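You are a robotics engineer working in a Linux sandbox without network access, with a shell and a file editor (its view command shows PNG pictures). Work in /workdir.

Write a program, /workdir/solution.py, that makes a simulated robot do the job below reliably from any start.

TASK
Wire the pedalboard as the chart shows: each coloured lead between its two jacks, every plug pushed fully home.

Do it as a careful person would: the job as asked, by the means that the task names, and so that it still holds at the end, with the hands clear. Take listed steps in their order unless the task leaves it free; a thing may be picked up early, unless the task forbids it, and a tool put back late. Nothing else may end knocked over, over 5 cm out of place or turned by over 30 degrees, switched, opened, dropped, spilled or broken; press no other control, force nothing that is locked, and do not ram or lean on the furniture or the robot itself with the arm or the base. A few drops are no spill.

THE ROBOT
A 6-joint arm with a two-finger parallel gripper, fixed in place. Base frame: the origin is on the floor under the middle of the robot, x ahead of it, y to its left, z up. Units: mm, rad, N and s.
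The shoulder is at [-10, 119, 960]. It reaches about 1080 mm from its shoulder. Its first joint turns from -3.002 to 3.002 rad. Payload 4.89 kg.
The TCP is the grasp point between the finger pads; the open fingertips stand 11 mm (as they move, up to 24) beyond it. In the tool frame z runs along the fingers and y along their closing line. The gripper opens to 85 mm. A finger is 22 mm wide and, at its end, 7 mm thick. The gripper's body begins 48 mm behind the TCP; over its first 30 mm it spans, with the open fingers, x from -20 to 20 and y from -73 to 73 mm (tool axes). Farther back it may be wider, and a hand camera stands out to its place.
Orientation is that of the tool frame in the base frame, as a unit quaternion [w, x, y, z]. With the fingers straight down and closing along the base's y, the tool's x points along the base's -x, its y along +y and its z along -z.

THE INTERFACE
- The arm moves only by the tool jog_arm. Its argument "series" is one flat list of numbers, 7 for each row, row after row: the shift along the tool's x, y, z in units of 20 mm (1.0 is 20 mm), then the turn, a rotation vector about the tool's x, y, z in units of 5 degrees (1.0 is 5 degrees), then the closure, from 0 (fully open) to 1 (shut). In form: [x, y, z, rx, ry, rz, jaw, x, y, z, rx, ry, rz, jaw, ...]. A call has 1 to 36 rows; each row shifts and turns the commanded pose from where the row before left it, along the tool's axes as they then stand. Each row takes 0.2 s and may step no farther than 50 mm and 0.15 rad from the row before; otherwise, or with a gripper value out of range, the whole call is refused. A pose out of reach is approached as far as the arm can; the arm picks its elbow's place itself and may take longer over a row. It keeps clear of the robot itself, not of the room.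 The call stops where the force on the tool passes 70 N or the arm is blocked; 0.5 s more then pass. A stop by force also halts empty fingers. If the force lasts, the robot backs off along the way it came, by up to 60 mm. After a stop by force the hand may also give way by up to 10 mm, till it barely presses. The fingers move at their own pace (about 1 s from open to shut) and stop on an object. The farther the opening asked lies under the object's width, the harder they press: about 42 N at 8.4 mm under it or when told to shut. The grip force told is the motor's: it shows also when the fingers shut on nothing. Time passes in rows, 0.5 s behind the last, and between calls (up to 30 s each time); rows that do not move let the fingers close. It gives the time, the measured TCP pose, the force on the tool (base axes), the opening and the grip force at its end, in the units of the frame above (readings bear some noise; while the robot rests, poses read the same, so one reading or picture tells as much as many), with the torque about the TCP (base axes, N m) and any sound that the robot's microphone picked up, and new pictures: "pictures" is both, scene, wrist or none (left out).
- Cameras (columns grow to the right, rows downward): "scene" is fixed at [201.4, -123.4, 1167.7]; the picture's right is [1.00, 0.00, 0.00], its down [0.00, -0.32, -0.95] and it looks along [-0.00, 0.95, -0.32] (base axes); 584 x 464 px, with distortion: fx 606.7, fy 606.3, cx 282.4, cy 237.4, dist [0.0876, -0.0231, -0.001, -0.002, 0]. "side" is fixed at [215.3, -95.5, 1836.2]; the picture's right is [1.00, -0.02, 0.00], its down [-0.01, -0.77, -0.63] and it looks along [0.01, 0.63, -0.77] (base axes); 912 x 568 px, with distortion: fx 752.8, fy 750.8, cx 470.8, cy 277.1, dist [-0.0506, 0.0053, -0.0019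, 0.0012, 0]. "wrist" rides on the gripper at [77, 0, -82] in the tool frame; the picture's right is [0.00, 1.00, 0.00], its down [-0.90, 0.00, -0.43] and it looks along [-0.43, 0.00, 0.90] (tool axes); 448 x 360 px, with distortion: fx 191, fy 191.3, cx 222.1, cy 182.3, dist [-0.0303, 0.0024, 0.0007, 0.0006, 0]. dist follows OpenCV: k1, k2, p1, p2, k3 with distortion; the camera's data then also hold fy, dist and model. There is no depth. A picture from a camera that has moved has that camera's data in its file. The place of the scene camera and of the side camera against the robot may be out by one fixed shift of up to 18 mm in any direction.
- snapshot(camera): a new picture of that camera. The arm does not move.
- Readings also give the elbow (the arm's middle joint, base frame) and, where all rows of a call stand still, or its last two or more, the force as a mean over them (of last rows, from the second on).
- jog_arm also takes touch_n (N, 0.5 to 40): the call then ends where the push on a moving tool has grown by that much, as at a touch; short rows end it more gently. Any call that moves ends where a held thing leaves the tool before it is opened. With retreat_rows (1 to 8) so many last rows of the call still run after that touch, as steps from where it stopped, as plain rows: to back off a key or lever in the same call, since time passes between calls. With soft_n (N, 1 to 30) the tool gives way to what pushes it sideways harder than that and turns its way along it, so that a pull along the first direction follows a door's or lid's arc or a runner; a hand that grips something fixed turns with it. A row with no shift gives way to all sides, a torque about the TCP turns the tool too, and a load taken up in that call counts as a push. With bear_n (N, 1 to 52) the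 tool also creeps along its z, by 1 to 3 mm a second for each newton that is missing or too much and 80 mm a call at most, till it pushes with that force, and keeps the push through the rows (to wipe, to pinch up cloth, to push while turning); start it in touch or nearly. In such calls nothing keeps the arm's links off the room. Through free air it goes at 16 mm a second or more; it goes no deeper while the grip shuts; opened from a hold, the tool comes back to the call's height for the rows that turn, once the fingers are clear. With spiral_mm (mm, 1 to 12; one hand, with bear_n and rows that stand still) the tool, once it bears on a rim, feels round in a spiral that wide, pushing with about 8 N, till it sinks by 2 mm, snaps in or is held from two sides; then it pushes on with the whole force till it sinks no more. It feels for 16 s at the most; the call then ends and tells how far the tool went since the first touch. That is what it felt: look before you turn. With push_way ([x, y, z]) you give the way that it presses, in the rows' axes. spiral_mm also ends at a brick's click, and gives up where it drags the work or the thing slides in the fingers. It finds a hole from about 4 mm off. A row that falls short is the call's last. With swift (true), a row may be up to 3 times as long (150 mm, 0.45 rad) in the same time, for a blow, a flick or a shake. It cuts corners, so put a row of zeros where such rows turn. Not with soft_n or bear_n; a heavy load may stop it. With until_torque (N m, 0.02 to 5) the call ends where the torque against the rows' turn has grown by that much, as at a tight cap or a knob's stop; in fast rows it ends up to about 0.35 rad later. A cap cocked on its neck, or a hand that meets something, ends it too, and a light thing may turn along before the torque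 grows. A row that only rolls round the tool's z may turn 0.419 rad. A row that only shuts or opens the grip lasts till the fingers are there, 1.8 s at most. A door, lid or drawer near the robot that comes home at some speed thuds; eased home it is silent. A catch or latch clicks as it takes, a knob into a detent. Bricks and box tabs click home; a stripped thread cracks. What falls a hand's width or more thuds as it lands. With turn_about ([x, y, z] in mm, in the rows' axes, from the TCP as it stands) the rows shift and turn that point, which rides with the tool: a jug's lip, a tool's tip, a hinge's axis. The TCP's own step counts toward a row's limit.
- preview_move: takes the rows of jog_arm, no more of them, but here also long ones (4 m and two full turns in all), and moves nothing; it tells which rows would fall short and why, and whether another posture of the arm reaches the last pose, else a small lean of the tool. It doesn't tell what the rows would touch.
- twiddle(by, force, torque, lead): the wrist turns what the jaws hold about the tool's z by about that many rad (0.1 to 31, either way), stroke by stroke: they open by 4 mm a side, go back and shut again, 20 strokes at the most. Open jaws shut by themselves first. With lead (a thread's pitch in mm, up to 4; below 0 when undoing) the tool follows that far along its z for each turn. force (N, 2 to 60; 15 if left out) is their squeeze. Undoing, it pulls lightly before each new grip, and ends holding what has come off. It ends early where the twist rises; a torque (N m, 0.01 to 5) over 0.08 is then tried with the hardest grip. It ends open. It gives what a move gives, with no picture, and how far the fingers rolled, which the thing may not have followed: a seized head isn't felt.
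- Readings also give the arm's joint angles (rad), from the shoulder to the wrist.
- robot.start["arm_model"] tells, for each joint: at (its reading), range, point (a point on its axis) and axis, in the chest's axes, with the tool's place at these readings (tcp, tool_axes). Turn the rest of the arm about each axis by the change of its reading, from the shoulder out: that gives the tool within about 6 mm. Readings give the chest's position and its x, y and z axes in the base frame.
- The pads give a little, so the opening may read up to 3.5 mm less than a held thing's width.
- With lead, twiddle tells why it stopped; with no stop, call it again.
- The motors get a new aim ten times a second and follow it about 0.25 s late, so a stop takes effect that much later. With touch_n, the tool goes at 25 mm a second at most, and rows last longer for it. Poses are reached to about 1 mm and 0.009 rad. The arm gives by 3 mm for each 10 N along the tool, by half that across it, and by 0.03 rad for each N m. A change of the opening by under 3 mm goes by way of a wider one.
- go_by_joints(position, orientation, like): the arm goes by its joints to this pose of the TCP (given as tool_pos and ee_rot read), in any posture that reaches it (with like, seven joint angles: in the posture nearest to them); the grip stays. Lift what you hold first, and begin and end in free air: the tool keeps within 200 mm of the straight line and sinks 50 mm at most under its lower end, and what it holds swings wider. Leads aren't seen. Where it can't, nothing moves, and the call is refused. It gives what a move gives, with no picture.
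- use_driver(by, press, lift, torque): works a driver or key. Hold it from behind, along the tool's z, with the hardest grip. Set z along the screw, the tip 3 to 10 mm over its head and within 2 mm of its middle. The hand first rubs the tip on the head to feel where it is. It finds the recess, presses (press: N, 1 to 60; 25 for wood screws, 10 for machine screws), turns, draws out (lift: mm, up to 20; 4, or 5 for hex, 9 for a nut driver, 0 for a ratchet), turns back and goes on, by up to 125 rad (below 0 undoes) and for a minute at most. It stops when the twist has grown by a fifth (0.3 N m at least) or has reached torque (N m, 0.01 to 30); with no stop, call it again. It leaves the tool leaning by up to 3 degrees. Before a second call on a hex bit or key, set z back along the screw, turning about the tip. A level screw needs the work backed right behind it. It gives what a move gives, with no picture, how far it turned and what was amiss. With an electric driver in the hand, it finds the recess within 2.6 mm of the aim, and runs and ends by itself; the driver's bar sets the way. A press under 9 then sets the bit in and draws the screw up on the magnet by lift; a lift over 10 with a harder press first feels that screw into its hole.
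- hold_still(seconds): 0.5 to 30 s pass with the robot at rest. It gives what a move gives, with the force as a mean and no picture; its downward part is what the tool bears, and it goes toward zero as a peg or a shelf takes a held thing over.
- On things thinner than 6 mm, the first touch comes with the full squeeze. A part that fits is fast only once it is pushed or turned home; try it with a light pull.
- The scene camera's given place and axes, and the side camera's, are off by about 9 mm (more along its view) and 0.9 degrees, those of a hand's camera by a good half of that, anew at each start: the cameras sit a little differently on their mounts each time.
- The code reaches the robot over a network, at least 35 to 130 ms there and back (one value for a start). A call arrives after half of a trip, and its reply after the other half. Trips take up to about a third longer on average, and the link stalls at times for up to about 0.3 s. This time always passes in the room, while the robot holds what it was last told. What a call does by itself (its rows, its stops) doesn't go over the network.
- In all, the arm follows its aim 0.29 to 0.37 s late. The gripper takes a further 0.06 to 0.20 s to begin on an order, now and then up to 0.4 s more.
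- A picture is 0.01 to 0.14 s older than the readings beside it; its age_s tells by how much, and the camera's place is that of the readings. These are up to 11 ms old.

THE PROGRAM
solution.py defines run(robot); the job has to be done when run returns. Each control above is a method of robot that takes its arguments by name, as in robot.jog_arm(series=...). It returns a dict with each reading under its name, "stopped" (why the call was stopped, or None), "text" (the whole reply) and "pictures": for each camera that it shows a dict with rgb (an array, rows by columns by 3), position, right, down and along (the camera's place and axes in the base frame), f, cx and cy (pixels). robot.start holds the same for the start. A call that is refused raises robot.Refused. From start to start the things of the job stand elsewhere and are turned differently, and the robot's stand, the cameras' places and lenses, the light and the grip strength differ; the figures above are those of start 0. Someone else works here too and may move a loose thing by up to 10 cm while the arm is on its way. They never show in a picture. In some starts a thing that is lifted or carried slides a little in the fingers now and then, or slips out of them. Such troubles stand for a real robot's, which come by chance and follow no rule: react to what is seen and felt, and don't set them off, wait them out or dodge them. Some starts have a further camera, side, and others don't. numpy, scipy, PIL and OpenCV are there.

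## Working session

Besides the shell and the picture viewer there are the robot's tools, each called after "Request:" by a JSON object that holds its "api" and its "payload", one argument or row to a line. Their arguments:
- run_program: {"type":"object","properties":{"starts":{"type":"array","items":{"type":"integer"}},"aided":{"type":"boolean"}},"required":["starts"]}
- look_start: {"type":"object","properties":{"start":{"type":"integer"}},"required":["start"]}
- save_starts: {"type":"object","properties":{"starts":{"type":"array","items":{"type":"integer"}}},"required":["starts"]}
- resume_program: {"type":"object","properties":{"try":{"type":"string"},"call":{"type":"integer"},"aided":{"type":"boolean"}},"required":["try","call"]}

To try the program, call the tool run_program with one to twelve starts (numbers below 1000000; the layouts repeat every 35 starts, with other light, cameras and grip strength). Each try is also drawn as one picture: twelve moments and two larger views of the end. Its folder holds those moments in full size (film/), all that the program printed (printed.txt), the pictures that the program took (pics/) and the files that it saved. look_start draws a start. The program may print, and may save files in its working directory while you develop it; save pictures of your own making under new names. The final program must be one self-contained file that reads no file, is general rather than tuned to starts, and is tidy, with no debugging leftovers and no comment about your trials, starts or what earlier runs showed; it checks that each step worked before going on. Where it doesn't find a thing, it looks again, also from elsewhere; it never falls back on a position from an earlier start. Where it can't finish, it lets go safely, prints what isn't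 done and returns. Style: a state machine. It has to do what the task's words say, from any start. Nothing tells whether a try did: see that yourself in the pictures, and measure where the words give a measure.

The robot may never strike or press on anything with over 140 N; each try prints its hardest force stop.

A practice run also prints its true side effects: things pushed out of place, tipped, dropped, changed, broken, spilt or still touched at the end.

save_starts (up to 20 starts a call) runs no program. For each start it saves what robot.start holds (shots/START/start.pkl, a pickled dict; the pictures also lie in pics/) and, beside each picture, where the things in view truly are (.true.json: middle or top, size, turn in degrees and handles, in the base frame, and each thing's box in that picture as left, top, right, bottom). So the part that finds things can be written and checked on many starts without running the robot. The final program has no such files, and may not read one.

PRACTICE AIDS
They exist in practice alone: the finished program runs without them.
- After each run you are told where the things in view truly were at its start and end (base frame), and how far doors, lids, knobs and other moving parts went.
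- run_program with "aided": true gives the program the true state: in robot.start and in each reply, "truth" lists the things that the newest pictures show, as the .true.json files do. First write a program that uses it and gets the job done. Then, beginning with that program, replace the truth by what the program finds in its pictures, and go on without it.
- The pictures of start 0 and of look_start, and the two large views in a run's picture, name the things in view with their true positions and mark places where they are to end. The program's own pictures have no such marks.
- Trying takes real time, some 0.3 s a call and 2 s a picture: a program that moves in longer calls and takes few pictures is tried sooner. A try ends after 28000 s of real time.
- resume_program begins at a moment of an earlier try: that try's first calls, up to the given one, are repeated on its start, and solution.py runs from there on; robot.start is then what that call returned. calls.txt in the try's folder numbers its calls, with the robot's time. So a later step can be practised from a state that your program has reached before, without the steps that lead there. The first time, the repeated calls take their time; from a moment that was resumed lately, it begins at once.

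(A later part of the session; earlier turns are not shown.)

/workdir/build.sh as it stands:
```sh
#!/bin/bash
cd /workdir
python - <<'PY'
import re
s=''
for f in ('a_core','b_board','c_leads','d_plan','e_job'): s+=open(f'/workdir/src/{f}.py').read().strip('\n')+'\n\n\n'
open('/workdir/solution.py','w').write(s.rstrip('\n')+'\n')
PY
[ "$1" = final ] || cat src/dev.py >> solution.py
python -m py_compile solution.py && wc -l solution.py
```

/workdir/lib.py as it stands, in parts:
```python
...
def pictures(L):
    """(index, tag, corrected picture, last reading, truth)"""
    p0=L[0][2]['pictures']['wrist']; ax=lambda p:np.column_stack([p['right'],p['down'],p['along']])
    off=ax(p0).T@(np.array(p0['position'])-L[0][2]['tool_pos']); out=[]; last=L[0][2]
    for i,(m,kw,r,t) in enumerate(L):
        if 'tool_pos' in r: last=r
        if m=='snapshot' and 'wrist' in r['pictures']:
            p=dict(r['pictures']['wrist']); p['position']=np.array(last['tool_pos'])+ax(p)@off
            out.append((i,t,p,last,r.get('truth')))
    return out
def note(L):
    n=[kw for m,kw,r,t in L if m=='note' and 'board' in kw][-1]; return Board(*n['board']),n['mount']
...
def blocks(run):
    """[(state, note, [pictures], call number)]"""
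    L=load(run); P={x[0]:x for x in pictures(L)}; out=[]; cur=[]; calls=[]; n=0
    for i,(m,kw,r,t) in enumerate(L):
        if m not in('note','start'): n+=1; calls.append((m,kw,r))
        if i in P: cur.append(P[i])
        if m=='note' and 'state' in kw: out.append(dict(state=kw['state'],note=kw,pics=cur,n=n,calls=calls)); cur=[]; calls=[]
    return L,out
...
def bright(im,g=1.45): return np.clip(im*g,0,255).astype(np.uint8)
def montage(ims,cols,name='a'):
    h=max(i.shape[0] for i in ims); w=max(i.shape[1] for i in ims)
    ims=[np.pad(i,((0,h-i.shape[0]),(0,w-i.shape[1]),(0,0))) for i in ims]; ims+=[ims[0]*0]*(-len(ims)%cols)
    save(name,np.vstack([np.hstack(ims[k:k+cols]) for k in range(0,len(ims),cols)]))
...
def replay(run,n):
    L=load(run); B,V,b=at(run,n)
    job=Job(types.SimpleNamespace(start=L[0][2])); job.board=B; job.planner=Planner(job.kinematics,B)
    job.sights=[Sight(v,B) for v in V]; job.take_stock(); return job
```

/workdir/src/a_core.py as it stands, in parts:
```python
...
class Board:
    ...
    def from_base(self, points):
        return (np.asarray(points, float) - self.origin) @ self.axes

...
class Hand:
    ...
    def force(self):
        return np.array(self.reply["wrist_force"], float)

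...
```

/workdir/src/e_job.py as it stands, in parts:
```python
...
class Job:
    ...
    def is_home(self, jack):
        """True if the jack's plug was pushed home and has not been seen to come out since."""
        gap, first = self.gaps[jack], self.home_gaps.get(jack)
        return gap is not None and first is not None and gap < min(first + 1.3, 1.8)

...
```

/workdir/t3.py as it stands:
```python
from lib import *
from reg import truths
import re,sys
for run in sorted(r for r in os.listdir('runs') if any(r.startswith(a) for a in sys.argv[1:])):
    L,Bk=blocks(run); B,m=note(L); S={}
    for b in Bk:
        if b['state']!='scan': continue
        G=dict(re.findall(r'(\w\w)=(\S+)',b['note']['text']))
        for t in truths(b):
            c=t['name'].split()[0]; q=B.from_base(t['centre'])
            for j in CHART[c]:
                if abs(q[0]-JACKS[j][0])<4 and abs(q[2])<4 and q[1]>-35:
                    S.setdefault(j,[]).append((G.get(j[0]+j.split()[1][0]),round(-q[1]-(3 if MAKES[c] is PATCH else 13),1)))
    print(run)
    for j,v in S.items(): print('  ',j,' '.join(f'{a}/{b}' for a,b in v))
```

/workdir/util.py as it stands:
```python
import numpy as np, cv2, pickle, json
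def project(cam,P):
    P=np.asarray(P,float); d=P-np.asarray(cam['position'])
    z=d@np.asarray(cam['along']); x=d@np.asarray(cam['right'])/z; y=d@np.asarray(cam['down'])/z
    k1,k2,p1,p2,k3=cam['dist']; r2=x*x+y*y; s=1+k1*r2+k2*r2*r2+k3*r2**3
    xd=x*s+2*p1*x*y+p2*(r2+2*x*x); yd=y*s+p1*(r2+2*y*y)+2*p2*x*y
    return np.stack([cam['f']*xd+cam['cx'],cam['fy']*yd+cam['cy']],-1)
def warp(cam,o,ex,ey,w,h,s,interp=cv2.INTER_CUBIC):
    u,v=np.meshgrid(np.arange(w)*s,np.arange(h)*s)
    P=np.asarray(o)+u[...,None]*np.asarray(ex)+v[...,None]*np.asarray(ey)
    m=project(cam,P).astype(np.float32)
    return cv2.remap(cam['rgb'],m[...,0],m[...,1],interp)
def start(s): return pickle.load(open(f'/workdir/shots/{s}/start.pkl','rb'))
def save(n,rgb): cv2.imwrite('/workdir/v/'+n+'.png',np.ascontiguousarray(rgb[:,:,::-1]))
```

View /workdir/runs/010_start7/film.png

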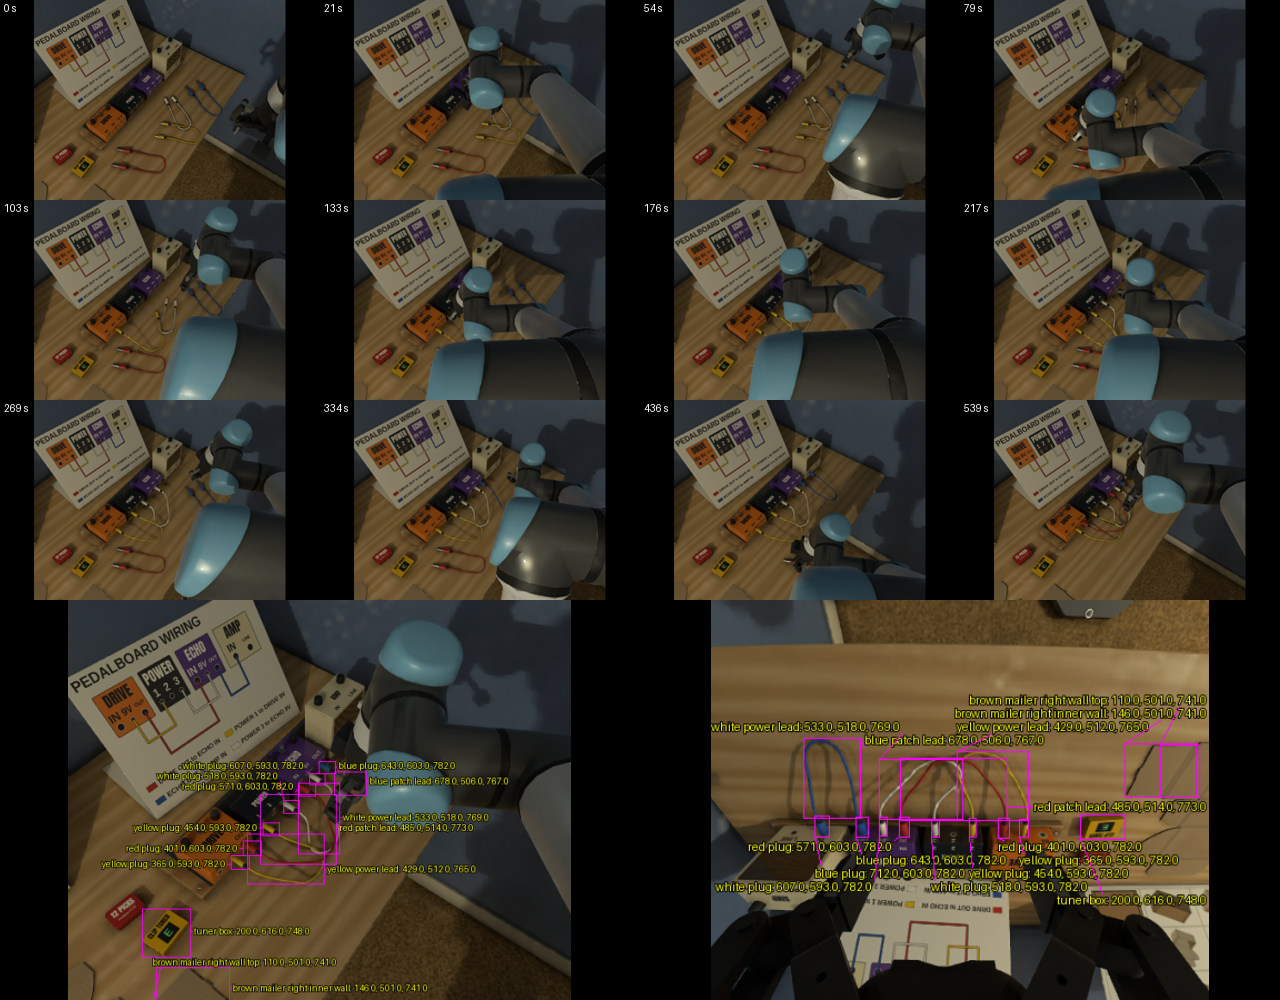

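```bash
cd /workdir && python t3.py 010_start3; cat > t5.py <<'E'
from lib import *
L,Bk=blocks('010_start3'); B,m=note(L)
for b in Bk:
    if 260<=b['n']<=330 and b['state'] in('lift','carry','enter','press','grasp','release'):
        for mm,kw,r in b['calls']:
            T=[(B.from_base(t['centre']).round(1).tolist(),t['yaw']) for t in r.get('truth') or [] if t['name']=='yellow plug']
            if mm=='jog_arm': print(b['n'],b['state'],B.from_base(r['tool_pos']).round(1),(np.array(r['wrist_force'])@B.axes).round(1),r['opening'],r['stopped'],[l for l in r['text'].splitlines() if 'heard' in l])
            else: print('    ',T)
job=replay('010_start3',528)
ims=[bright(s.view.rgb) for s in job.sights[3:6]]
job=replay('010_start3',300); ims+=[bright(s.view.rgb) for s in job.sights[3:6]]
montage(ims,3)
E
python t5.py
```

```text
010_start3
   DRIVE 9V -1.1/-0.2 -1.2/-0.2 -1.0/-0.2 -1.1/-0.2 -0.9/-0.2 -1.0/-0.2 -1.1/-0.2 -0.8/-0.2 -0.9/-0.2 -1.0/-0.2 -1.1/-0.2 -1.0/-0.2 -1.2/-0.2 -1.2/-0.2
   POWER 1 -1.1/-0.2 -0.9/-0.2 -0.9/-0.2 -0.1/0.8 -0.2/0.8 -0.2/0.8 0.2/0.8 -0.1/0.8 -0.3/0.8 -0.1/0.8 -0.4/0.8 -0.1/0.8 0.0/0.8
   ECHO 9V -0.6/-0.3 -0.8/-0.3 -0.5/-0.3 -0.6/-0.3 -0.4/-0.3 -0.6/-0.3 -0.6/-0.3 -0.6/-0.3 -0.5/-0.3 -0.6/-0.3 -0.5/-0.3
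   POWER 3 -0.5/-0.2 -0.6/-0.2 -0.7/-0.2 -0.6/-0.2 -0.6/-0.2 -0.5/-0.2 -0.5/-0.2
   ECHO OUT -1.2/-0.3 -1.3/-0.3 -1.2/-0.3 -1.2/-0.3 -1.1/-0.3
   AMP IN -1.8/-0.3 -2.0/-0.3 -1.6/-0.3 -1.8/-0.3
   DRIVE OUT -0.2/-0.2 -0.1/-0.2
   ECHO IN -0.1/-0.2
268 grasp [ -15.7 -112.4   55. ] [-0.5 -0.6 -0.7] 22.3 None []
268 grasp [ -15.  -112.5    1.4] [-0.5 -0.1  0.8] 22.3 None []
268 grasp [ -15.  -113.6    2.4] [-0.4 -0.7  0.1] 22.3 None []
268 grasp [ -15.7 -113.4  -14.3] [-0.3  1.   2.6] 22.3 None []
268 grasp [ -15.4 -112.8  -13.8] [0.2 1.2 4.3] 11.2 None []
272 lift [ -15.6 -113.5  -11. ] [-0.5  0.6  0. ] 11.2 None []
272 lift [  18.1 -113.   -10.6] [0.1 0.7 0.1] 11.2 None []
272 lift [  17.9 -113.    52.1] [-0.5 -0.6  0.1] 11.2 None []
     [([-121.2, -12.8, -0.1], 1.0), ([-32.2, -13.8, -1.1], 1.0)]
275 carry [ 30.7 -52.4  49. ] [-0.1 -0.3 -0.7] 11.2 None []
275 carry [ 31.8 -44.3  23.3] [ 0.5  0.3 -0.1] 11.2 None []
     [([-121.2, -12.8, -0.1], 1.0), ([-32.2, -13.8, -1.1], 1.0)]
277 enter [ 31.5 -43.3  23. ] [-0.6 -0.   0. ] 11.2 None []
277 enter [ 30.9 -34.7  22.9] [-1.6  1.3  0.3] 10.6 stopped in row 10: the force on the tool changed by as much as was asked; the commanded pose now lies on the row's line, as far along as the tool got []
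279 press [ 31.8 -26.9  22.6] [ -0.8 -16.8   1.5] 10.6 None ['heard: snap']
     [([-121.2, -12.8, -0.1], 1.0), ([-32.2, -13.8, -1.1], 1.0)]
282 release [ 31.8 -27.2  22.3] [ 0.8 -1.6 -1. ] 10.6 None []
282 release [ 31.8 -27.2  22.3] [-0.4  1.2  0.3] 21.8 None []
282 release [ 31.2 -37.7  79.5] [ 0.  -0.5 -0.3] 21.8 None []
305 grasp [-32.2 -24.7  92.2] [0.5 0.  0.1] 19.6 None []
305 grasp [-31.6 -23.3  39.1] [ 0.1 -1.2 -0.1] 19.6 None []
305 grasp [-32.1 -21.3  39.2] [ 0.5 -1.1  0.9] 19.6 None []
305 grasp [-31.1 -21.1  20.6] [-0.3 -0.3 -0.2] 19.6 None []
305 grasp [-31.5 -21.1  20.7] [-2.3 -0.7  0.1] 11.2 None []
309 press [-31.6 -20.7  21.1] [-2.1 -1.6 -0.1] 10.8 stopped in row 7: the force on the tool changed by as much as was asked; the commanded pose now lies on the row's line, as far along as the tool got []
309 press [-31.9 -20.4  21.2] [-0.8 -2.  -0.3] 10.8 stopped in row 7: the force on the tool changed by as much as was asked; the commanded pose now lies on the row's line, as far along as the tool got []
309 press [-31.9 -20.4  21.1] [-0.3 -0.8  2.5] 10.8 stopped in row 7: the force on the tool changed by as much as was asked; the commanded pose now lies on the row's line, as far along as the tool got []
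     [([-121.2, -12.8, -0.1], 1.0), ([-32.2, -12.8, -1.1], 1.0)]
312 release [-31.7 -20.6  20.9] [-2.8 -2.5  2.5] 10.8 None []
312 release [-31.9 -20.6  20.9] [ 0.3  0.  -0.1] 20.5 None []
312 release [-30.3 -31.2  80.1] [ 0.4  0.6 -0.2] 20.5 None []
```

View /workdir/v/a.png

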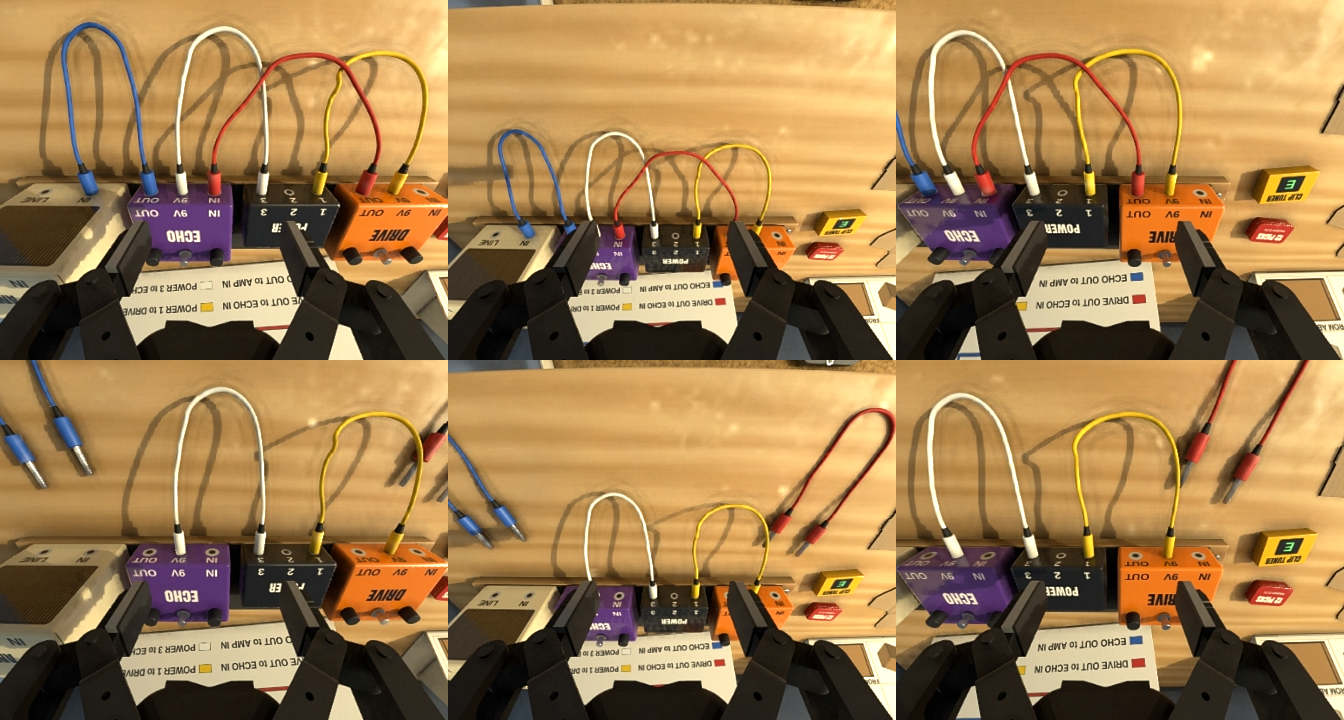

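```bash
cd /workdir && cp solution.py /tmp/sol_keep.py && cat > solution.py <<'E'
import numpy as np
from scipy.spatial.transform import Rotation
def run(robot):
    r=robot.start
    w,x,y,z=r['ee_rot']; R=Rotation.from_quat([x,y,z,w]).as_matrix()
    def step(d,c=1,n=3):
        v=R.T@np.array(d,float)/20
        r=robot.jog_arm(series=[*v,0,0,0,c]+[0,0,0,0,0,0,c]*n)
        return r
    def truth():
        r=robot.snapshot(camera='wrist')
        return [t['centre'] for t in r['truth'] if t['name']=='yellow plug' and t['centre'][0]>520]
    def seq(name,d,k):
        out=[]
        for i in range(k):
            r=step(d); out.append(f"{r['tool_pos'][1]:.1f}:{r['wrist_force'][1]:.1f}"+('*' if 'snap' in r['text'] else '')+('!' if 'heard' in r['text'] and 'snap' not in r['text'] else ''))
        print(name,' '.join(out),truth())
    seq('pull',[0,-0.6,0],12)
    seq('push',[0,0.6,0],17)
    seq('back',[0,-0.6,0],5)
    seq('pull',[0,-0.6,0],7)
    seq('push',[0,0.6,0],11)
    seq('back',[0,-0.6,0],4)
    r=step([0,0,0],0.75,5); print(truth())
    r=step([0,-5,30],0.75,5); print(truth())
E
sed -n 305,312p runs/010_start3/calls.txt | cut -c1-100
```

```text
305 392.9 s jog_arm
306 395.2 s jog_arm
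307 397.1 s jog_arm
308 399.2 s jog_arm
309 399.2 s snapshot
310 400.1 s jog_arm
311 402.2 s jog_arm
312 403.6 s jog_arm
```

Request:
{"api": "resume_program", "payload": {
  "try": "010_start3",
  "call": 308,
  "aided": true
}}

```text
start 3: the program ran to its end; ended at 485 s after 66 calls; force stops 0; side effects: none; picture: runs/011_start3/film.png
truly, at the start (base frame, mm): red patch lead middle [385.0, 422.0, 743.0]; red plug middle [386.0, 525.0, 747.0], turned -18.0 degrees; red plug middle [443.0, 507.0, 747.0], turned -17.0 degrees; blue patch lead middle [865.0, 406.0, 743.0]; blue plug middle [812.0, 495.0, 747.0], turned 13.0 degrees; blue plug middle [871.0, 509.0, 747.0], turned 13.0 degrees; yellow power lead middle [602.0, 476.0, 746.0]; yellow plug middle [572.0, 563.0, 745.0], turned -1.0 degrees; yellow plug middle [632.0, 562.0, 745.0], turned -1.0 degrees; white power lead middle [591.0, 402.0, 743.0]; white plug middle [572.0, 494.0, 745.0], turned -7.0 degrees; white plug middle [632.0, 487.0, 745.0], turned -7.0 degrees
truly, at the end (base frame, mm): red patch lead middle [385.0, 422.0, 743.0]; red plug middle [386.0, 525.0, 747.0], turned -18.0 degrees; red plug middle [443.0, 507.0, 747.0], turned -17.0 degrees; blue patch lead middle [865.0, 406.0, 743.0]; blue plug middle [812.0, 495.0, 747.0], turned 13.0 degrees; blue plug middle [871.0, 509.0, 747.0], turned 13.0 degrees; yellow power lead middle [512.0, 507.0, 766.0]; yellow plug middle [465.0, 589.0, 781.0], turned 1.0 degrees; yellow plug middle [554.0, 593.0, 782.0], turned 1.0 degrees; white power lead middle [662.0, 506.0, 768.0]; white plug middle [618.0, 593.0, 782.0], turned 0.0 degrees; white plug middle [707.0, 593.0, 782.0], turned 0.0 degrees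; tuner box middle [300.0, 616.0, 748.0], turned 5.0 degrees; plectrum tin middle [285.0, 701.0, 748.0], turned -7.0 degrees; wiring chart middle [661.0, 892.0, 873.0], turned 8.0 degrees; brown mailer right inner wall middle [246.0, 501.0, 741.0], turned to -0.0 degrees (shut 90.0, open 0.0)
truly, parts that move: brown mailer right inner wall turns from 90 (shut) to 0 (open) degrees: -0 at the start, -0 to -0 on the way, -0 at the end; brown mailer right wall top turns from 90 (shut) to 0 (open) degrees: -0 at the start, -0 to -0 on the way, -0 at the end; brown mailer right outer wall turns from 90 (shut) to 0 (open) degrees: -0 at the start, -0 to -0 on the way, -0 at the end
pull 586.3:-3.2 586.3:-0.9 586.2:2.4 586.1:4.6 585.9:6.3 585.7:6.3 584.7:4.1 583.7:6.6 583.6:5.1 583.6:3.9 583.6:5.5 582.8:5.1 [[554.0, 589.0, 781.0]]
push 582.7:5.9 582.8:3.5 582.7:2.3 582.7:1.5 582.8:0.1 582.8:-3.4 582.8:-2.3 582.8:-3.2 582.9:-5.5 583.6:-6.5 584.5:-5.6 585.6:-6.2 585.6:-6.4 586.7:-6.1 586.7:-6.1 586.7:-8.5 586.8:-11.4 [[554.0, 593.0, 782.0]]
back 586.8:-9.6 586.7:-8.2 586.7:-5.6 586.6:-3.5 586.6:-2.9 [[554.0, 593.0, 782.0]]
pull 586.6:-0.9 586.6:0.4 586.5:2.3 586.3:5.4 586.3:5.9 585.1:6.1 585.1:6.3 [[554.0, 592.0, 782.0]]
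push 585.1:4.8 585.1:2.2 585.1:0.5 585.2:-1.1 585.2:-2.5 585.2:-6.1 585.5:-6.6 586.1:-5.7 586.5:-6.1 586.6:-8.9 586.6:-9.0 [[554.0, 593.0, 782.0]]
back 586.6:-8.9 586.6:-6.0 586.5:-3.0 586.5:-2.5 [[554.0, 593.0, 782.0]]
[[554.0, 593.0, 782.0]]
[[554.0, 593.0, 782.0]]
```

```bash
cd /workdir && ls runs/011_start3 runs/011_start3/pics runs/011_start3/film; python - <<'E'
from lib import *
from PIL import Image
import glob
F=sorted(glob.glob('runs/011_start3/pics/*wrist.png'))
ims=[bright(np.array(Image.open(f).convert('RGB'))) for f in F]
montage(ims[:1]+ims[2:3]+ims[-2:],2)
E
cat src/x2.py | head -30
```

```text
runs/011_start3:
calls.txt
film
film.png
pics
printed.txt
solution.py

runs/011_start3/film:
00_0s.png
01_27s.png
02_53s.png
03_77s.png
04_100s.png
05_132s.png
06_158s.png
07_201s.png
08_249s.png
09_315s.png
10_395s.png
11_485s.png

runs/011_start3/pics:
362_wrist.json
362_wrist.png
381_wrist.json
381_wrist.png
387_wrist.json
387_wrist.png
395_wrist.json
395_wrist.png
408_wrist.json
408_wrist.png
413_wrist.json
413_wrist.png
415_wrist.json
415_wrist.png
417_wrist.json
417_wrist.png
STATIONS=[(0,-75,85,0,30),(30,-55,45,0,38),(120,-90,55,-30,35),(-20,-80,55,35,35),(0,-90,110,0,0),(120,-130,40,-180,-45),(-70,-135,45,-180,-45),(0,-110,110,-90,0)]
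SCAN=[(-190,-150,170,-5),(-80,-250,160,18),(30,-140,180,-5),(140,-250,160,18),(230,-180,160,8)]
def run(robot):
    hand=Hand(robot); kin=Kinematics(robot.start)
    board=sight_board(View(robot.start['pictures']['scene']))
    z=max(hand.place[2],board.origin[2]+230)
    p=board.to_base([0,-110,0]);p[2]=z
    hand.go(Pose(p,board.heading,deg(10)),rest=2)
    v=hand.look(); board=sight_board(v)
    S=[]; out=''
    for i,(x,y,z,h,t) in enumerate(STATIONS):
        pose=Pose(board.to_base([x,y,z]),board.heading+deg(h),deg(t))
        if not kin.reaches(pose,board.table): out+=' skip'; continue
        hand.go(pose,rest=2); v=hand.look()
        if not S: board=align_board(v,board)
        j=find_jacks(v,board,7.0); S.append((v.picture,j)); out+=' %d'%len(j)
        board,hand.mount,mis=calibrate(S,board,hand.mount)
    robot.tag='scan'
    for x,y,z,t in SCAN:
        for k in range(6):
            pose=Pose(board.origin,board.heading,deg(t+4*k)).carrying(np.array([77,0,-82.]),board.to_base([x-10*k,y-15*k,z-5*k]))
            if kin.reaches(pose,board.table): break
        out+=' k%d'%k
        hand.go(pose,rest=2); hand.look()
    robot.log.append(('note',dict(board=(board.origin,board.yaw),mount=hand.mount),{},None))
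    print(out,round(mis,2))
```

View /workdir/v/a.png

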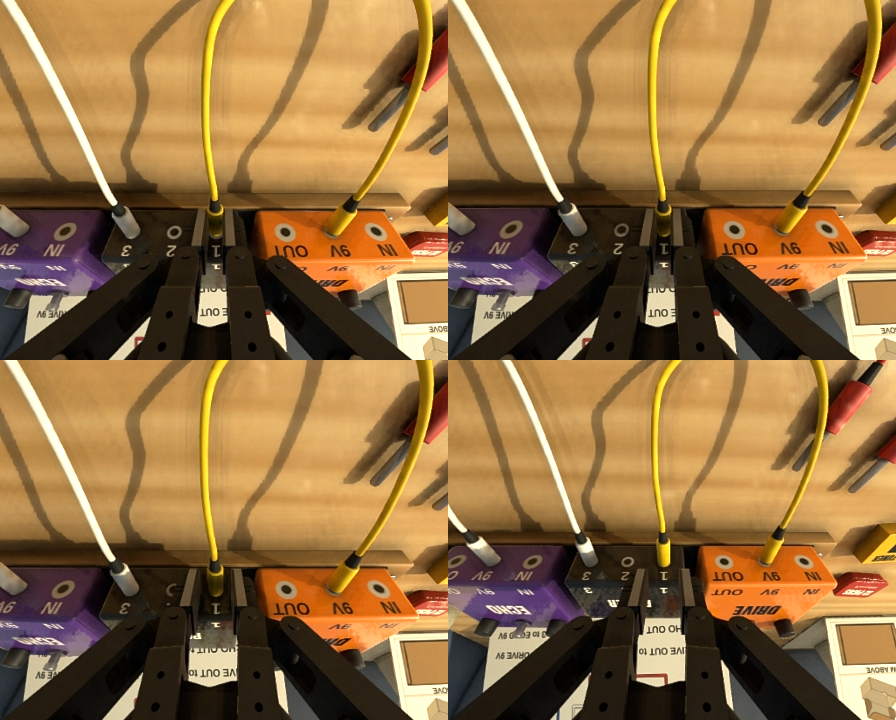

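```bash
cd /workdir && python - <<'E'
p='/workdir/src/e_job.py'; s=open(p).read()
s=s.replace("gap < min(first + 1.3, 1.8)","gap < min(first + 0.9, 1.3)")
open(p,'w').write(s)
E
./build.sh
```

```text
1232 solution.py
```

Request:
{"api": "run_program", "payload": {
  "starts": [36,40,41,43,44,45,46,47],
  "aided": true
}}

```text
start 36: the program ran to its end; ended at 684 s after 470 calls; force stops 0; side effects: none; picture: runs/012_start36/film.png
truly, at the start (base frame, mm): red patch lead middle [366.0, 277.0, 743.0]; red plug middle [348.0, 379.0, 747.0], turned -7.0 degrees; red plug middle [408.0, 372.0, 747.0], turned -7.0 degrees; blue patch lead middle [688.0, 261.0, 743.0]; blue plug middle [685.0, 364.0, 747.0], turned -15.0 degrees; blue plug middle [743.0, 348.0, 747.0], turned -15.0 degrees; yellow power lead middle [521.0, 310.0, 743.0]; yellow plug middle [473.0, 390.0, 745.0], turned 12.0 degrees; yellow plug middle [531.0, 403.0, 745.0], turned 12.0 degrees; white power lead middle [647.0, 353.0, 743.0]; white plug middle [634.0, 442.0, 745.0], turned -4.0 degrees; white plug middle [694.0, 437.0, 745.0], turned -4.0 degrees
truly, at the end (base frame, mm): red patch lead middle [485.0, 415.0, 771.0]; red plug middle [401.0, 503.0, 782.0], turned 0.0 degrees; red plug middle [571.0, 503.0, 782.0], turned 0.0 degrees; blue patch lead middle [678.0, 406.0, 767.0]; blue plug middle [643.0, 503.0, 782.0], turned 0.0 degrees; blue plug middle [712.0, 503.0, 782.0], turned 0.0 degrees; yellow power lead middle [409.0, 407.0, 766.0]; yellow plug middle [365.0, 493.0, 782.0], turned 0.0 degrees; yellow plug middle [454.0, 493.0, 782.0], turned 0.0 degrees; white power lead middle [553.0, 408.0, 766.0]; white plug middle [518.0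, 493.0, 782.0], turned 0.0 degrees; white plug middle [607.0, 493.0, 782.0], turned 0.0 degrees; tuner box middle [200.0, 516.0, 748.0], turned 5.0 degrees; brown mailer right inner wall middle [146.0, 401.0, 741.0], turned to -0.0 degrees (shut 90.0, open 0.0)
truly, parts that move: brown mailer right inner wall turns from 90 (shut) to 0 (open) degrees: -0 at the start, -0 to -0 on the way, -0 at the end; brown mailer right wall top turns from 90 (shut) to 0 (open) degrees: -0 at the start, -0 to -0 on the way, -0 at the end; brown mailer right outer wall turns from 90 (shut) to 0 (open) degrees: -0 at the start, -0 to -0 on the way, -0 at the end
All leads are wired and pushed home.
moves 11 snaps 8

start 40: the program ran to its end; ended at 664 s after 476 calls; force stops 0; side effects: none; picture: runs/012_start40/film.png
truly, at the start (base frame, mm): red patch lead middle [412.0, 457.0, 745.0]; red plug middle [350.0, 541.0, 747.0], turned 20.0 degrees; red plug middle [406.0, 559.0, 747.0], turned 19.0 degrees; blue patch lead middle [784.0, 413.0, 743.0]; blue plug middle [716.0, 492.0, 747.0], turned 24.0 degrees; blue plug middle [771.0, 515.0, 747.0], turned 24.0 degrees; yellow power lead middle [482.0, 445.0, 745.0]; yellow plug middle [470.0, 533.0, 745.0], turned -13.0 degrees; yellow plug middle [522.0, 531.0, 745.0], turned -7.0 degrees; white power lead middle [579.0, 413.0, 743.0]; white plug middle [586.0, 506.0, 745.0], turned -23.0 degrees; white plug middle [641.0, 483.0, 745.0], turned -23.0 degrees; brown mailer front wall middle [0.0, 466.0, 741.0], turned to 0.0 degrees (shut 90.0, open 0.0); brown mailer right front ear middle [108.0, 467.0, 741.0], turned to -0.0 degrees (shut 90.0, open 0.0); brown mailer middle [0.0,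 551.0, 741.0], turned 0.0 degrees; brown mailer left front ear middle [-107.0, 467.0, 741.0], turned to -0.0 degrees (shut 90.0, open 0.0)
truly, at the end (base frame, mm): red patch lead middle [529.0, 570.0, 776.0]; red plug middle [451.0, 653.0, 782.0], turned 0.0 degrees; red plug middle [621.0, 653.0, 782.0], turned 0.0 degrees; blue patch lead middle [727.0, 555.0, 768.0]; blue plug middle [693.0, 653.0, 782.0], turned 0.0 degrees; blue plug middle [762.0, 653.0, 782.0], turned 0.0 degrees; yellow power lead middle [496.0, 573.0, 772.0]; yellow plug middle [416.0, 642.0, 782.0], turned 1.0 degrees; yellow plug middle [504.0, 642.0, 782.0], turned 0.0 degrees; white power lead middle [613.0, 558.0, 762.0]; white plug middle [568.0, 642.0, 782.0], turned 0.0 degrees; white plug middle [657.0, 642.0, 781.0], turned 1.0 degrees; tuner box middle [250.0, 666.0, 748.0], turned 5.0 degrees; brown mailer right inner wall middle [196.0, 551.0, 741.0], turned to -0.0 degrees (shut 90.0, open 0.0)
truly, parts that move: brown mailer front wall turns from 90 (shut) to 0 (open) degrees: 0 at the start, 0 to 0 on the way, 0 at the end; brown mailer right front ear turns from 90 (shut) to 0 (open) degrees: -0 at the start, -0 to -0 on the way, -0 at the end; brown mailer left front ear turns from 90 (shut) to 0 (open) degrees: -0 at the start, -0 to -0 on the way, -0 at the end; brown mailer right inner wall turns from 90 (shut) to 0 (open) degrees: -0 at the start, -0 to -0 on the way, -0 at the end; brown mailer right wall top turns from 90 (shut) to 0 (open) degrees: -0 at the start, -0 to -0 on the way, -0 at the end; brown mailer right outer wall turns from 90 (shut) to 0 (open) degrees: -0 at the start, -0 to -0 on the way, -0 at the end
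All leads are wired and pushed home.
moves 11 snaps 8

start 41: the program ran to its end; ended at 692 s after 489 calls; force stops 0; side effects: none; picture: runs/012_start41/film.png
truly, at the start (base frame, mm): red patch lead middle [151.0, 554.0, 743.0]; red plug middle [73.0, 623.0, 747.0], turned 32.0 degrees; red plug middle [125.0, 654.0, 747.0], turned 32.0 degrees; blue patch lead middle [407.0, 681.0, 743.0]; blue plug middle [318.0, 734.0, 747.0], turned 42.0 degrees; blue plug middle [362.0, 775.0, 747.0], turned 42.0 degrees; yellow power lead middle [291.0, 651.0, 743.0]; yellow plug middle [199.0, 662.0, 745.0], turned 64.0 degrees; yellow plug middle [225.0, 716.0, 745.0], turned 64.0 degrees; white power lead middle [295.0, 730.0, 743.0]; white plug middle [216.0, 784.0, 745.0], turned 32.0 degrees; white plug middle [266.0, 816.0, 745.0], turned 32.0 degrees
truly, at the end (base frame, mm): red patch lead middle [191.0, 707.0, 772.0]; red plug middle [69.0, 710.0, 782.0], turned 45.0 degrees; red plug middle [189.0, 830.0, 782.0], turned 45.0 degrees; blue patch lead middle [336.0, 840.0, 767.0]; blue plug middle [240.0, 881.0, 782.0], turned 45.0 degrees; blue plug middle [289.0, 930.0, 782.0], turned 45.0 degrees; yellow power lead middle [143.0, 648.0, 768.0]; yellow plug middle [51.0, 677.0, 782.0], turned 45.0 degrees; yellow plug middle [114.0, 740.0, 782.0], turned 45.0 degrees; white power lead middle [255.0, 761.0, 765.0]; white plug middle [159.0, 786.0, 782.0], turned 45.0 degrees; white plug middle [222.0, 848.0, 782.0], turned 45.0 degrees; tuner box middle [-82.0, 577.0, 748.0], turned 50.0 degrees; brown mailer right inner wall middle [-39.0, 458.0, 741.0], turned to -0.0 degrees (shut 90.0, open 0.0)
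truly, parts that move: brown mailer right inner wall turns from 90 (shut) to 0 (open) degrees: -0 at the start, -0 to -0 on the way, -0 at the end; brown mailer right wall top turns from 90 (shut) to 0 (open) degrees: -0 at the start, -0 to -0 on the way, -0 at the end; brown mailer right outer wall turns from 90 (shut) to 0 (open) degrees: -0 at the start, -0 to -0 on the way, -0 at the end
All leads are wired and pushed home.
moves 12 snaps 8

start 43: the program ran to its end; ended at 669 s after 466 calls; force stops 0; side effects: none; picture: runs/012_start43/film.png
truly, at the start (base frame, mm): red patch lead middle [445.0, 450.0, 743.0]; red plug middle [412.0, 548.0, 747.0], turned 1.0 degrees; red plug middle [472.0, 549.0, 747.0], turned 1.0 degrees; blue patch lead middle [833.0, 423.0, 743.0]; blue plug middle [783.0, 514.0, 747.0], turned 12.0 degrees; blue plug middle [842.0, 526.0, 747.0], turned 12.0 degrees; yellow power lead middle [550.0, 424.0, 743.0]; yellow plug middle [519.0, 512.0, 745.0], turned 1.0 degrees; yellow plug middle [579.0, 513.0, 745.0], turned 1.0 degrees; white power lead middle [676.0, 477.0, 743.0]; white plug middle [654.0, 567.0, 745.0], turned -4.0 degrees; white plug middle [713.0, 563.0, 745.0], turned -4.0 degrees; brown mailer right inner wall middle [246.0, 501.0, 741.0], turned to -0.0 degrees (shut 90.0, open 0.0)
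truly, at the end (base frame, mm): red patch lead middle [585.0, 514.0, 772.0]; red plug middle [501.0, 603.0, 782.0], turned 0.0 degrees; red plug middle [671.0, 603.0, 782.0], turned 0.0 degrees; blue patch lead middle [778.0, 505.0, 768.0]; blue plug middle [743.0, 603.0, 782.0], turned 0.0 degrees; blue plug middle [812.0, 603.0, 782.0], turned 0.0 degrees; yellow power lead middle [509.0, 507.0, 765.0]; yellow plug middle [465.0, 593.0, 782.0], turned 0.0 degrees; yellow plug middle [554.0, 592.0, 782.0], turned 1.0 degrees; white power lead middle [662.0, 507.0, 765.0]; white plug middle [618.0, 592.0, 782.0], turned 0.0 degrees; white plug middle [707.0, 592.0, 782.0], turned 0.0 degrees; tuner box middle [300.0, 616.0, 748.0], turned 5.0 degrees; brown mailer right inner wall middle [246.0, 501.0, 741.0], turned to -0.0 degrees (shut 90.0, open 0.0)
truly, parts that move: brown mailer right inner wall turns from 90 (shut) to 0 (open) degrees: -0 at the start, -0 to -0 on the way, -0 at the end; brown mailer right wall top turns from 90 (shut) to 0 (open) degrees: -0 at the start, -0 to -0 on the way, -0 at the end; brown mailer right outer wall turns from 90 (shut) to 0 (open) degrees: -0 at the start, -0 to -0 on the way, -0 at the end
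All leads are wired and pushed home.
moves 11 snaps 8

start 44: the program ran to its end; ended at 630 s after 462 calls; force stops 0; side effects: none; picture: runs/012_start44/film.png
truly, at the start (base frame, mm): red patch lead middle [95.0, 592.0, 743.0]; red plug middle [1.0, 636.0, 747.0], turned 48.0 degrees; red plug middle [42.0, 680.0, 747.0], turned 48.0 degrees; blue patch lead middle [331.0, 821.0, 743.0]; blue plug middle [257.0, 894.0, 747.0], turned 28.0 degrees; blue plug middle [310.0, 922.0, 747.0], turned 28.0 degrees; yellow power lead middle [212.0, 677.0, 743.0]; yellow plug middle [119.0, 677.0, 745.0], turned 71.0 degrees; yellow plug middle [138.0, 734.0, 745.0], turned 71.0 degrees; white power lead middle [279.0, 727.0, 743.0]; white plug middle [200.0, 777.0, 745.0], turned 40.0 degrees; white plug middle [246.0, 815.0, 745.0], turned 40.0 degrees
truly, at the end (base frame, mm): red patch lead middle [121.0, 707.0, 771.0]; red plug middle [-1.0, 710.0, 782.0], turned 45.0 degrees; red plug middle [119.0, 830.0, 782.0], turned 45.0 degrees; blue patch lead middle [263.0, 837.0, 767.0]; blue plug middle [170.0, 881.0, 782.0], turned 45.0 degrees; blue plug middle [218.0, 930.0, 782.0], turned 46.0 degrees; yellow power lead middle [71.0, 648.0, 764.0]; yellow plug middle [-19.0, 677.0, 782.0], turned 46.0 degrees; yellow plug middle [43.0, 740.0, 781.0], turned 46.0 degrees; white power lead middle [181.0, 757.0, 765.0]; white plug middle [89.0, 786.0, 781.0], turned 46.0 degrees; white plug middle [151.0, 848.0, 782.0], turned 45.0 degrees; tuner box middle [-153.0, 577.0, 748.0], turned 50.0 degrees; brown mailer right inner wall middle [-109.0, 458.0, 741.0], turned to -0.0 degrees (shut 90.0, open 0.0); brown mailer right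 wall top middle [-135.0, 432.0, 741.0], turned to -0.0 degrees (shut 90.0, open 0.0)
truly, parts that move: brown mailer right inner wall turns from 90 (shut) to 0 (open) degrees: -0 at the start, -0 to -0 on the way, -0 at the end; brown mailer right wall top turns from 90 (shut) to 0 (open) degrees: -0 at the start, -0 to -0 on the way, -0 at the end; brown mailer right outer wall turns from 90 (shut) to 0 (open) degrees: -0 at the start, -0 to -0 on the way, -0 at the end
All leads are wired and pushed home.
moves 11 snaps 8

start 45: the program ran to its end; ended at 581 s after 425 calls; force stops 0; side effects: none; picture: runs/012_start45/film.png
truly, at the start (base frame, mm): red patch lead middle [338.0, 474.0, 743.0]; red plug middle [325.0, 577.0, 747.0], turned -10.0 degrees; red plug middle [384.0, 567.0, 747.0], turned -10.0 degrees; blue patch lead middle [743.0, 411.0, 743.0]; blue plug middle [700.0, 507.0, 747.0], turned 6.0 degrees; blue plug middle [766.0, 512.0, 747.0], turned 5.0 degrees; yellow power lead middle [531.0, 452.0, 743.0]; yellow plug middle [485.0, 533.0, 745.0], turned 11.0 degrees; yellow plug middle [544.0, 544.0, 745.0], turned 11.0 degrees; white power lead middle [691.0, 524.0, 743.0]; white plug middle [672.0, 616.0, 745.0], turned -7.0 degrees; white plug middle [732.0, 608.0, 745.0], turned -7.0 degrees
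truly, at the end (base frame, mm): red patch lead middle [535.0, 564.0, 771.0]; red plug middle [451.0, 653.0, 782.0], turned 0.0 degrees; red plug middle [621.0, 653.0, 782.0], turned 0.0 degrees; blue patch lead middle [730.0, 555.0, 768.0]; blue plug middle [694.0, 653.0, 782.0], turned 0.0 degrees; blue plug middle [762.0, 653.0, 782.0], turned 0.0 degrees; yellow power lead middle [459.0, 557.0, 768.0]; yellow plug middle [415.0, 643.0, 782.0], turned 0.0 degrees; yellow plug middle [504.0, 642.0, 782.0], turned 0.0 degrees; white power lead middle [612.0, 557.0, 765.0]; white plug middle [568.0, 642.0, 782.0], turned 0.0 degrees; white plug middle [657.0, 642.0, 782.0], turned 0.0 degrees; tuner box middle [250.0, 666.0, 748.0], turned 5.0 degrees; brown mailer right inner wall middle [196.0, 551.0, 741.0], turned to -0.0 degrees (shut 90.0, open 0.0)
truly, parts that move: brown mailer right inner wall turns from 90 (shut) to 0 (open) degrees: -0 at the start, -0 to -0 on the way, -0 at the end; brown mailer right wall top turns from 90 (shut) to 0 (open) degrees: -0 at the start, -0 to -0 on the way, -0 at the end; brown mailer right outer wall turns from 90 (shut) to 0 (open) degrees: -0 at the start, -0 to -0 on the way, -0 at the end
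All leads are wired and pushed home.
moves 10 snaps 8

start 46: the program ran to its end; ended at 628 s after 464 calls; force stops 0; side effects: none; picture: runs/012_start46/film.png
truly, at the start (base frame, mm): red patch lead middle [425.0, 505.0, 743.0]; red plug middle [396.0, 605.0, 747.0], turned 0.0 degrees; red plug middle [456.0, 604.0, 747.0], turned 0.0 degrees; blue patch lead middle [742.0, 411.0, 743.0]; blue plug middle [706.0, 508.0, 747.0], turned 4.0 degrees; blue plug middle [765.0, 512.0, 747.0], turned 4.0 degrees; yellow power lead middle [554.0, 441.0, 745.0]; yellow plug middle [508.0, 522.0, 745.0], turned 13.0 degrees; yellow plug middle [564.0, 533.0, 746.0], turned 9.0 degrees; white power lead middle [583.0, 516.0, 743.0]; white plug middle [557.0, 606.0, 745.0], turned -2.0 degrees; white plug middle [617.0, 603.0, 745.0], turned -2.0 degrees; brown mailer front wall middle [0.0, 466.0, 741.0], turned to 0.0 degrees (shut 90.0, open 0.0); brown mailer right front ear middle [108.0, 467.0, 741.0], turned to -0.0 degrees (shut 90.0, open 0.0); brown mailer middle [0.0, 551.0, 741.0], turned 0.0 degrees; brown mailer left front ear middle [-107.0, 467.0, 741.0], turned to -0.0 degrees (shut 90.0, open 0.0)
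truly, at the end (base frame, mm): red patch lead middle [535.0, 564.0, 770.0]; red plug middle [451.0, 653.0, 782.0], turned 0.0 degrees; red plug middle [621.0, 653.0, 782.0], turned 0.0 degrees; blue patch lead middle [728.0, 556.0, 767.0]; blue plug middle [693.0, 653.0, 782.0], turned 0.0 degrees; blue plug middle [762.0, 653.0, 782.0], turned 0.0 degrees; yellow power lead middle [459.0, 557.0, 766.0]; yellow plug middle [415.0, 643.0, 782.0], turned 0.0 degrees; yellow plug middle [504.0, 642.0, 782.0], turned 0.0 degrees; white power lead middle [613.0, 557.0, 766.0]; white plug middle [568.0, 642.0, 782.0], turned 0.0 degrees; white plug middle [657.0, 642.0, 782.0], turned 0.0 degrees; tuner box middle [250.0, 666.0, 748.0], turned 5.0 degrees; brown mailer right inner wall middle [196.0, 551.0, 741.0], turned to -0.0 degrees (shut 90.0, open 0.0)
truly, parts that move: brown mailer front wall turns from 90 (shut) to 0 (open) degrees: 0 at the start, 0 to 0 on the way, 0 at the end; brown mailer right front ear turns from 90 (shut) to 0 (open) degrees: -0 at the start, -0 to -0 on the way, -0 at the end; brown mailer left front ear turns from 90 (shut) to 0 (open) degrees: -0 at the start, -0 to -0 on the way, -0 at the end; brown mailer right inner wall turns from 90 (shut) to 0 (open) degrees: -0 at the start, -0 to -0 on the way, -0 at the end; brown mailer right wall top turns from 90 (shut) to 0 (open) degrees: -0 at the start, -0 to -0 on the way, -0 at the end; brown mailer right outer wall turns from 90 (shut) to 0 (open) degrees: -0 at the start, -0 to -0 on the way, -0 at the end
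All leads are wired and pushed home.
moves 11 snaps 8

start 47: the program ran to its end; ended at 626 s after 459 calls; force stops 0; side effects: none; picture: runs/012_start47/film.png
truly, at the start (base frame, mm): red patch lead middle [128.0, 567.0, 743.0]; red plug middle [29.0, 597.0, 747.0], turned 56.0 degrees; red plug middle [63.0, 647.0, 747.0], turned 56.0 degrees; blue patch lead middle [340.0, 806.0, 745.0]; blue plug middle [248.0, 850.0, 747.0], turned 48.0 degrees; blue plug middle [284.0, 894.0, 747.0], turned 48.0 degrees; yellow power lead middle [169.0, 668.0, 743.0]; yellow plug middle [79.0, 693.0, 745.0], turned 56.0 degrees; yellow plug middle [113.0, 742.0, 745.0], turned 56.0 degrees; white power lead middle [307.0, 753.0, 744.0]; white plug middle [213.0, 743.0, 745.0], turned 78.0 degrees; white plug middle [227.0, 799.0, 746.0], turned 79.0 degrees
truly, at the end (base frame, mm): red patch lead middle [121.0, 707.0, 771.0]; red plug middle [-1.0, 710.0, 782.0], turned 45.0 degrees; red plug middle [119.0, 830.0, 782.0], turned 45.0 degrees; blue patch lead middle [244.0, 826.0, 769.0]; blue plug middle [170.0, 881.0, 782.0], turned 45.0 degrees; blue plug middle [218.0, 930.0, 782.0], turned 45.0 degrees; yellow power lead middle [71.0, 648.0, 765.0]; yellow plug middle [-20.0, 677.0, 782.0], turned 45.0 degrees; yellow plug middle [43.0, 740.0, 782.0], turned 46.0 degrees; white power lead middle [187.0, 766.0, 766.0]; white plug middle [89.0, 785.0, 782.0], turned 45.0 degrees; white plug middle [151.0, 848.0, 782.0], turned 45.0 degrees; tuner box middle [-153.0, 577.0, 748.0], turned 50.0 degrees; brown mailer right inner wall middle [-109.0, 458.0, 741.0], turned to -0.0 degrees (shut 90.0, open 0.0); brown mailer right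 wall top middle [-135.0, 432.0, 741.0], turned to -0.0 degrees (shut 90.0, open 0.0)
truly, parts that move: brown mailer right inner wall turns from 90 (shut) to 0 (open) degrees: -0 at the start, -0 to -0 on the way, -0 at the end; brown mailer right wall top turns from 90 (shut) to 0 (open) degrees: -0 at the start, -0 to -0 on the way, -0 at the end; brown mailer right outer wall turns from 90 (shut) to 0 (open) degrees: -0 at the start, -0 to -0 on the way, -0 at the end; brown mailer right back ear turns from 90 (shut) to 0 (open) degrees: 0 at the start, 0 to 0 on the way, 0 at the end; brown mailer right lid wing turns from 90 (shut) to 0 (open) degrees: 0 at the start, 0 to 0 on the way, 0 at the end; brown mailer front wall turns from 90 (shut) to 0 (open) degrees: 0 at the start, 0 to 0 on the way, 0 at the end
All leads are wired and pushed home.
moves 11 snaps 8
```

```bash
cd /workdir; cat > an.sh <<'E'
#!/bin/bash
# only odd lines of traces
R=$(ls runs | grep "^$1" | paste -sd,)
./tr.sh $R | python -c "
import sys,re
for l in sys.stdin:
    l=l.rstrip(); m=re.search(r' c(\d+)',l); e=re.search(r'\| E(\d+)',l); p=re.search(r' P(\d+) ',l); s=re.search(r'S(\d)\+(\d)',l)
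    if l.startswith('==') or not l.startswith('[') or re.search('FAIL|MOVED|NOSNAP|\| scan|[a-z0-9]>[a-z]|=',l) or (m and int(m[1])>40) or (e and int(e[1])>7) or (p and int(p[1])>2) or (s and int(s[1])+int(s[2])!=8): print(l[:260])
"
E
chmod +x an.sh; ./an.sh 012; OMP_NUM_THREADS=1 OPENBLAS_NUM_THREADS=1 python reg.py 012
```

```text
== 012_start36
== 012_start40
[232] S5+3 w(132,-158,6,h-77,p0)  | w(132,-158,6,h-77,p0) -> ECHO 9V t20 o22 c61 | G10.7 [0.9 -0 1.2] | E2 P2 9.7 snap
[385] S2+6 r(-207,-107,8,h63,p-13) r(-4,-119,7,h9,p0)  | r(-207,-107,8,h63,p-13) -> DRIVE OUT t20 o25 c3 slide [7 13] | G14.2 [0.6 0 0.6] | E12 P2 30.4 snap
== 012_start41
[303] S3+5   | b(95,-127,7,h-7,p0) -> ECHO OUT t20 o20 c78 slide [-15 2] | G20.1 FAIL
== 012_start43
== 012_start44
[266] S4+4  P1=0.7 | b(225,-65,7,h-15,p0) -> ECHO OUT t20 o25 c0 | G14.2 [-0.7 -0 0.4] | E3 P2 30.8 snap
== 012_start45
[238] S3+5   | b(94,-126,7,h10,p0) -> ECHO OUT t20 o20 c66 slide [-15 -3] | G20.7 FAIL
== 012_start46
== 012_start47
012_start36 scans 12 cpu/scan 3.6 mean [-0.32 -0.37  0.29  0.29] sd [0.53 0.32 0.26 1.  ]
012_start40 scans 12 cpu/scan 3.4 mean [ 0.19 -0.16 -0.16  0.47] sd [0.37 0.51 0.54 2.05]
  [385] off red [-216. -103.  -35.] [-0.2 -0.4 -1.3 10.6]
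  [475] gap DRIVE 9V -1.7 true 0.5
012_start41 scans 13 cpu/scan 3.6 mean [ 0.06 -0.31  0.16  0.69] sd [0.39 0.53 0.25 0.98]
  [303] gap AMP IN -2.1 true -0.3
012_start43 scans 12 cpu/scan 3.6 mean [0.3  0.01 0.18 0.91] sd [0.38 0.48 0.26 0.98]
  [465] gap AMP IN -2.4 true -0.6
012_start44 scans 12 cpu/scan 4.5 mean [-0.01  0.03  0.04  0.93] sd [0.51 0.48 0.26 1.05]
  [420] gap ECHO OUT -1.7 true 0.1
012_start45 scans 11 cpu/scan 3.0 mean [-0.04 -0.08  0.19  0.64] sd [0.33 0.35 0.24 0.71]
012_start46 scans 12 cpu/scan 3.0 mean [ 0.19 -0.35 -0.04  0.36] sd [0.5  0.4  0.29 0.78]
012_start47 scans 12 cpu/scan 3.5 mean [-0.07 -0.27  0.1   0.95] sd [0.39 0.46 0.31 1.18]<string>:5: SyntaxWarning: invalid escape sequence '\|'
```

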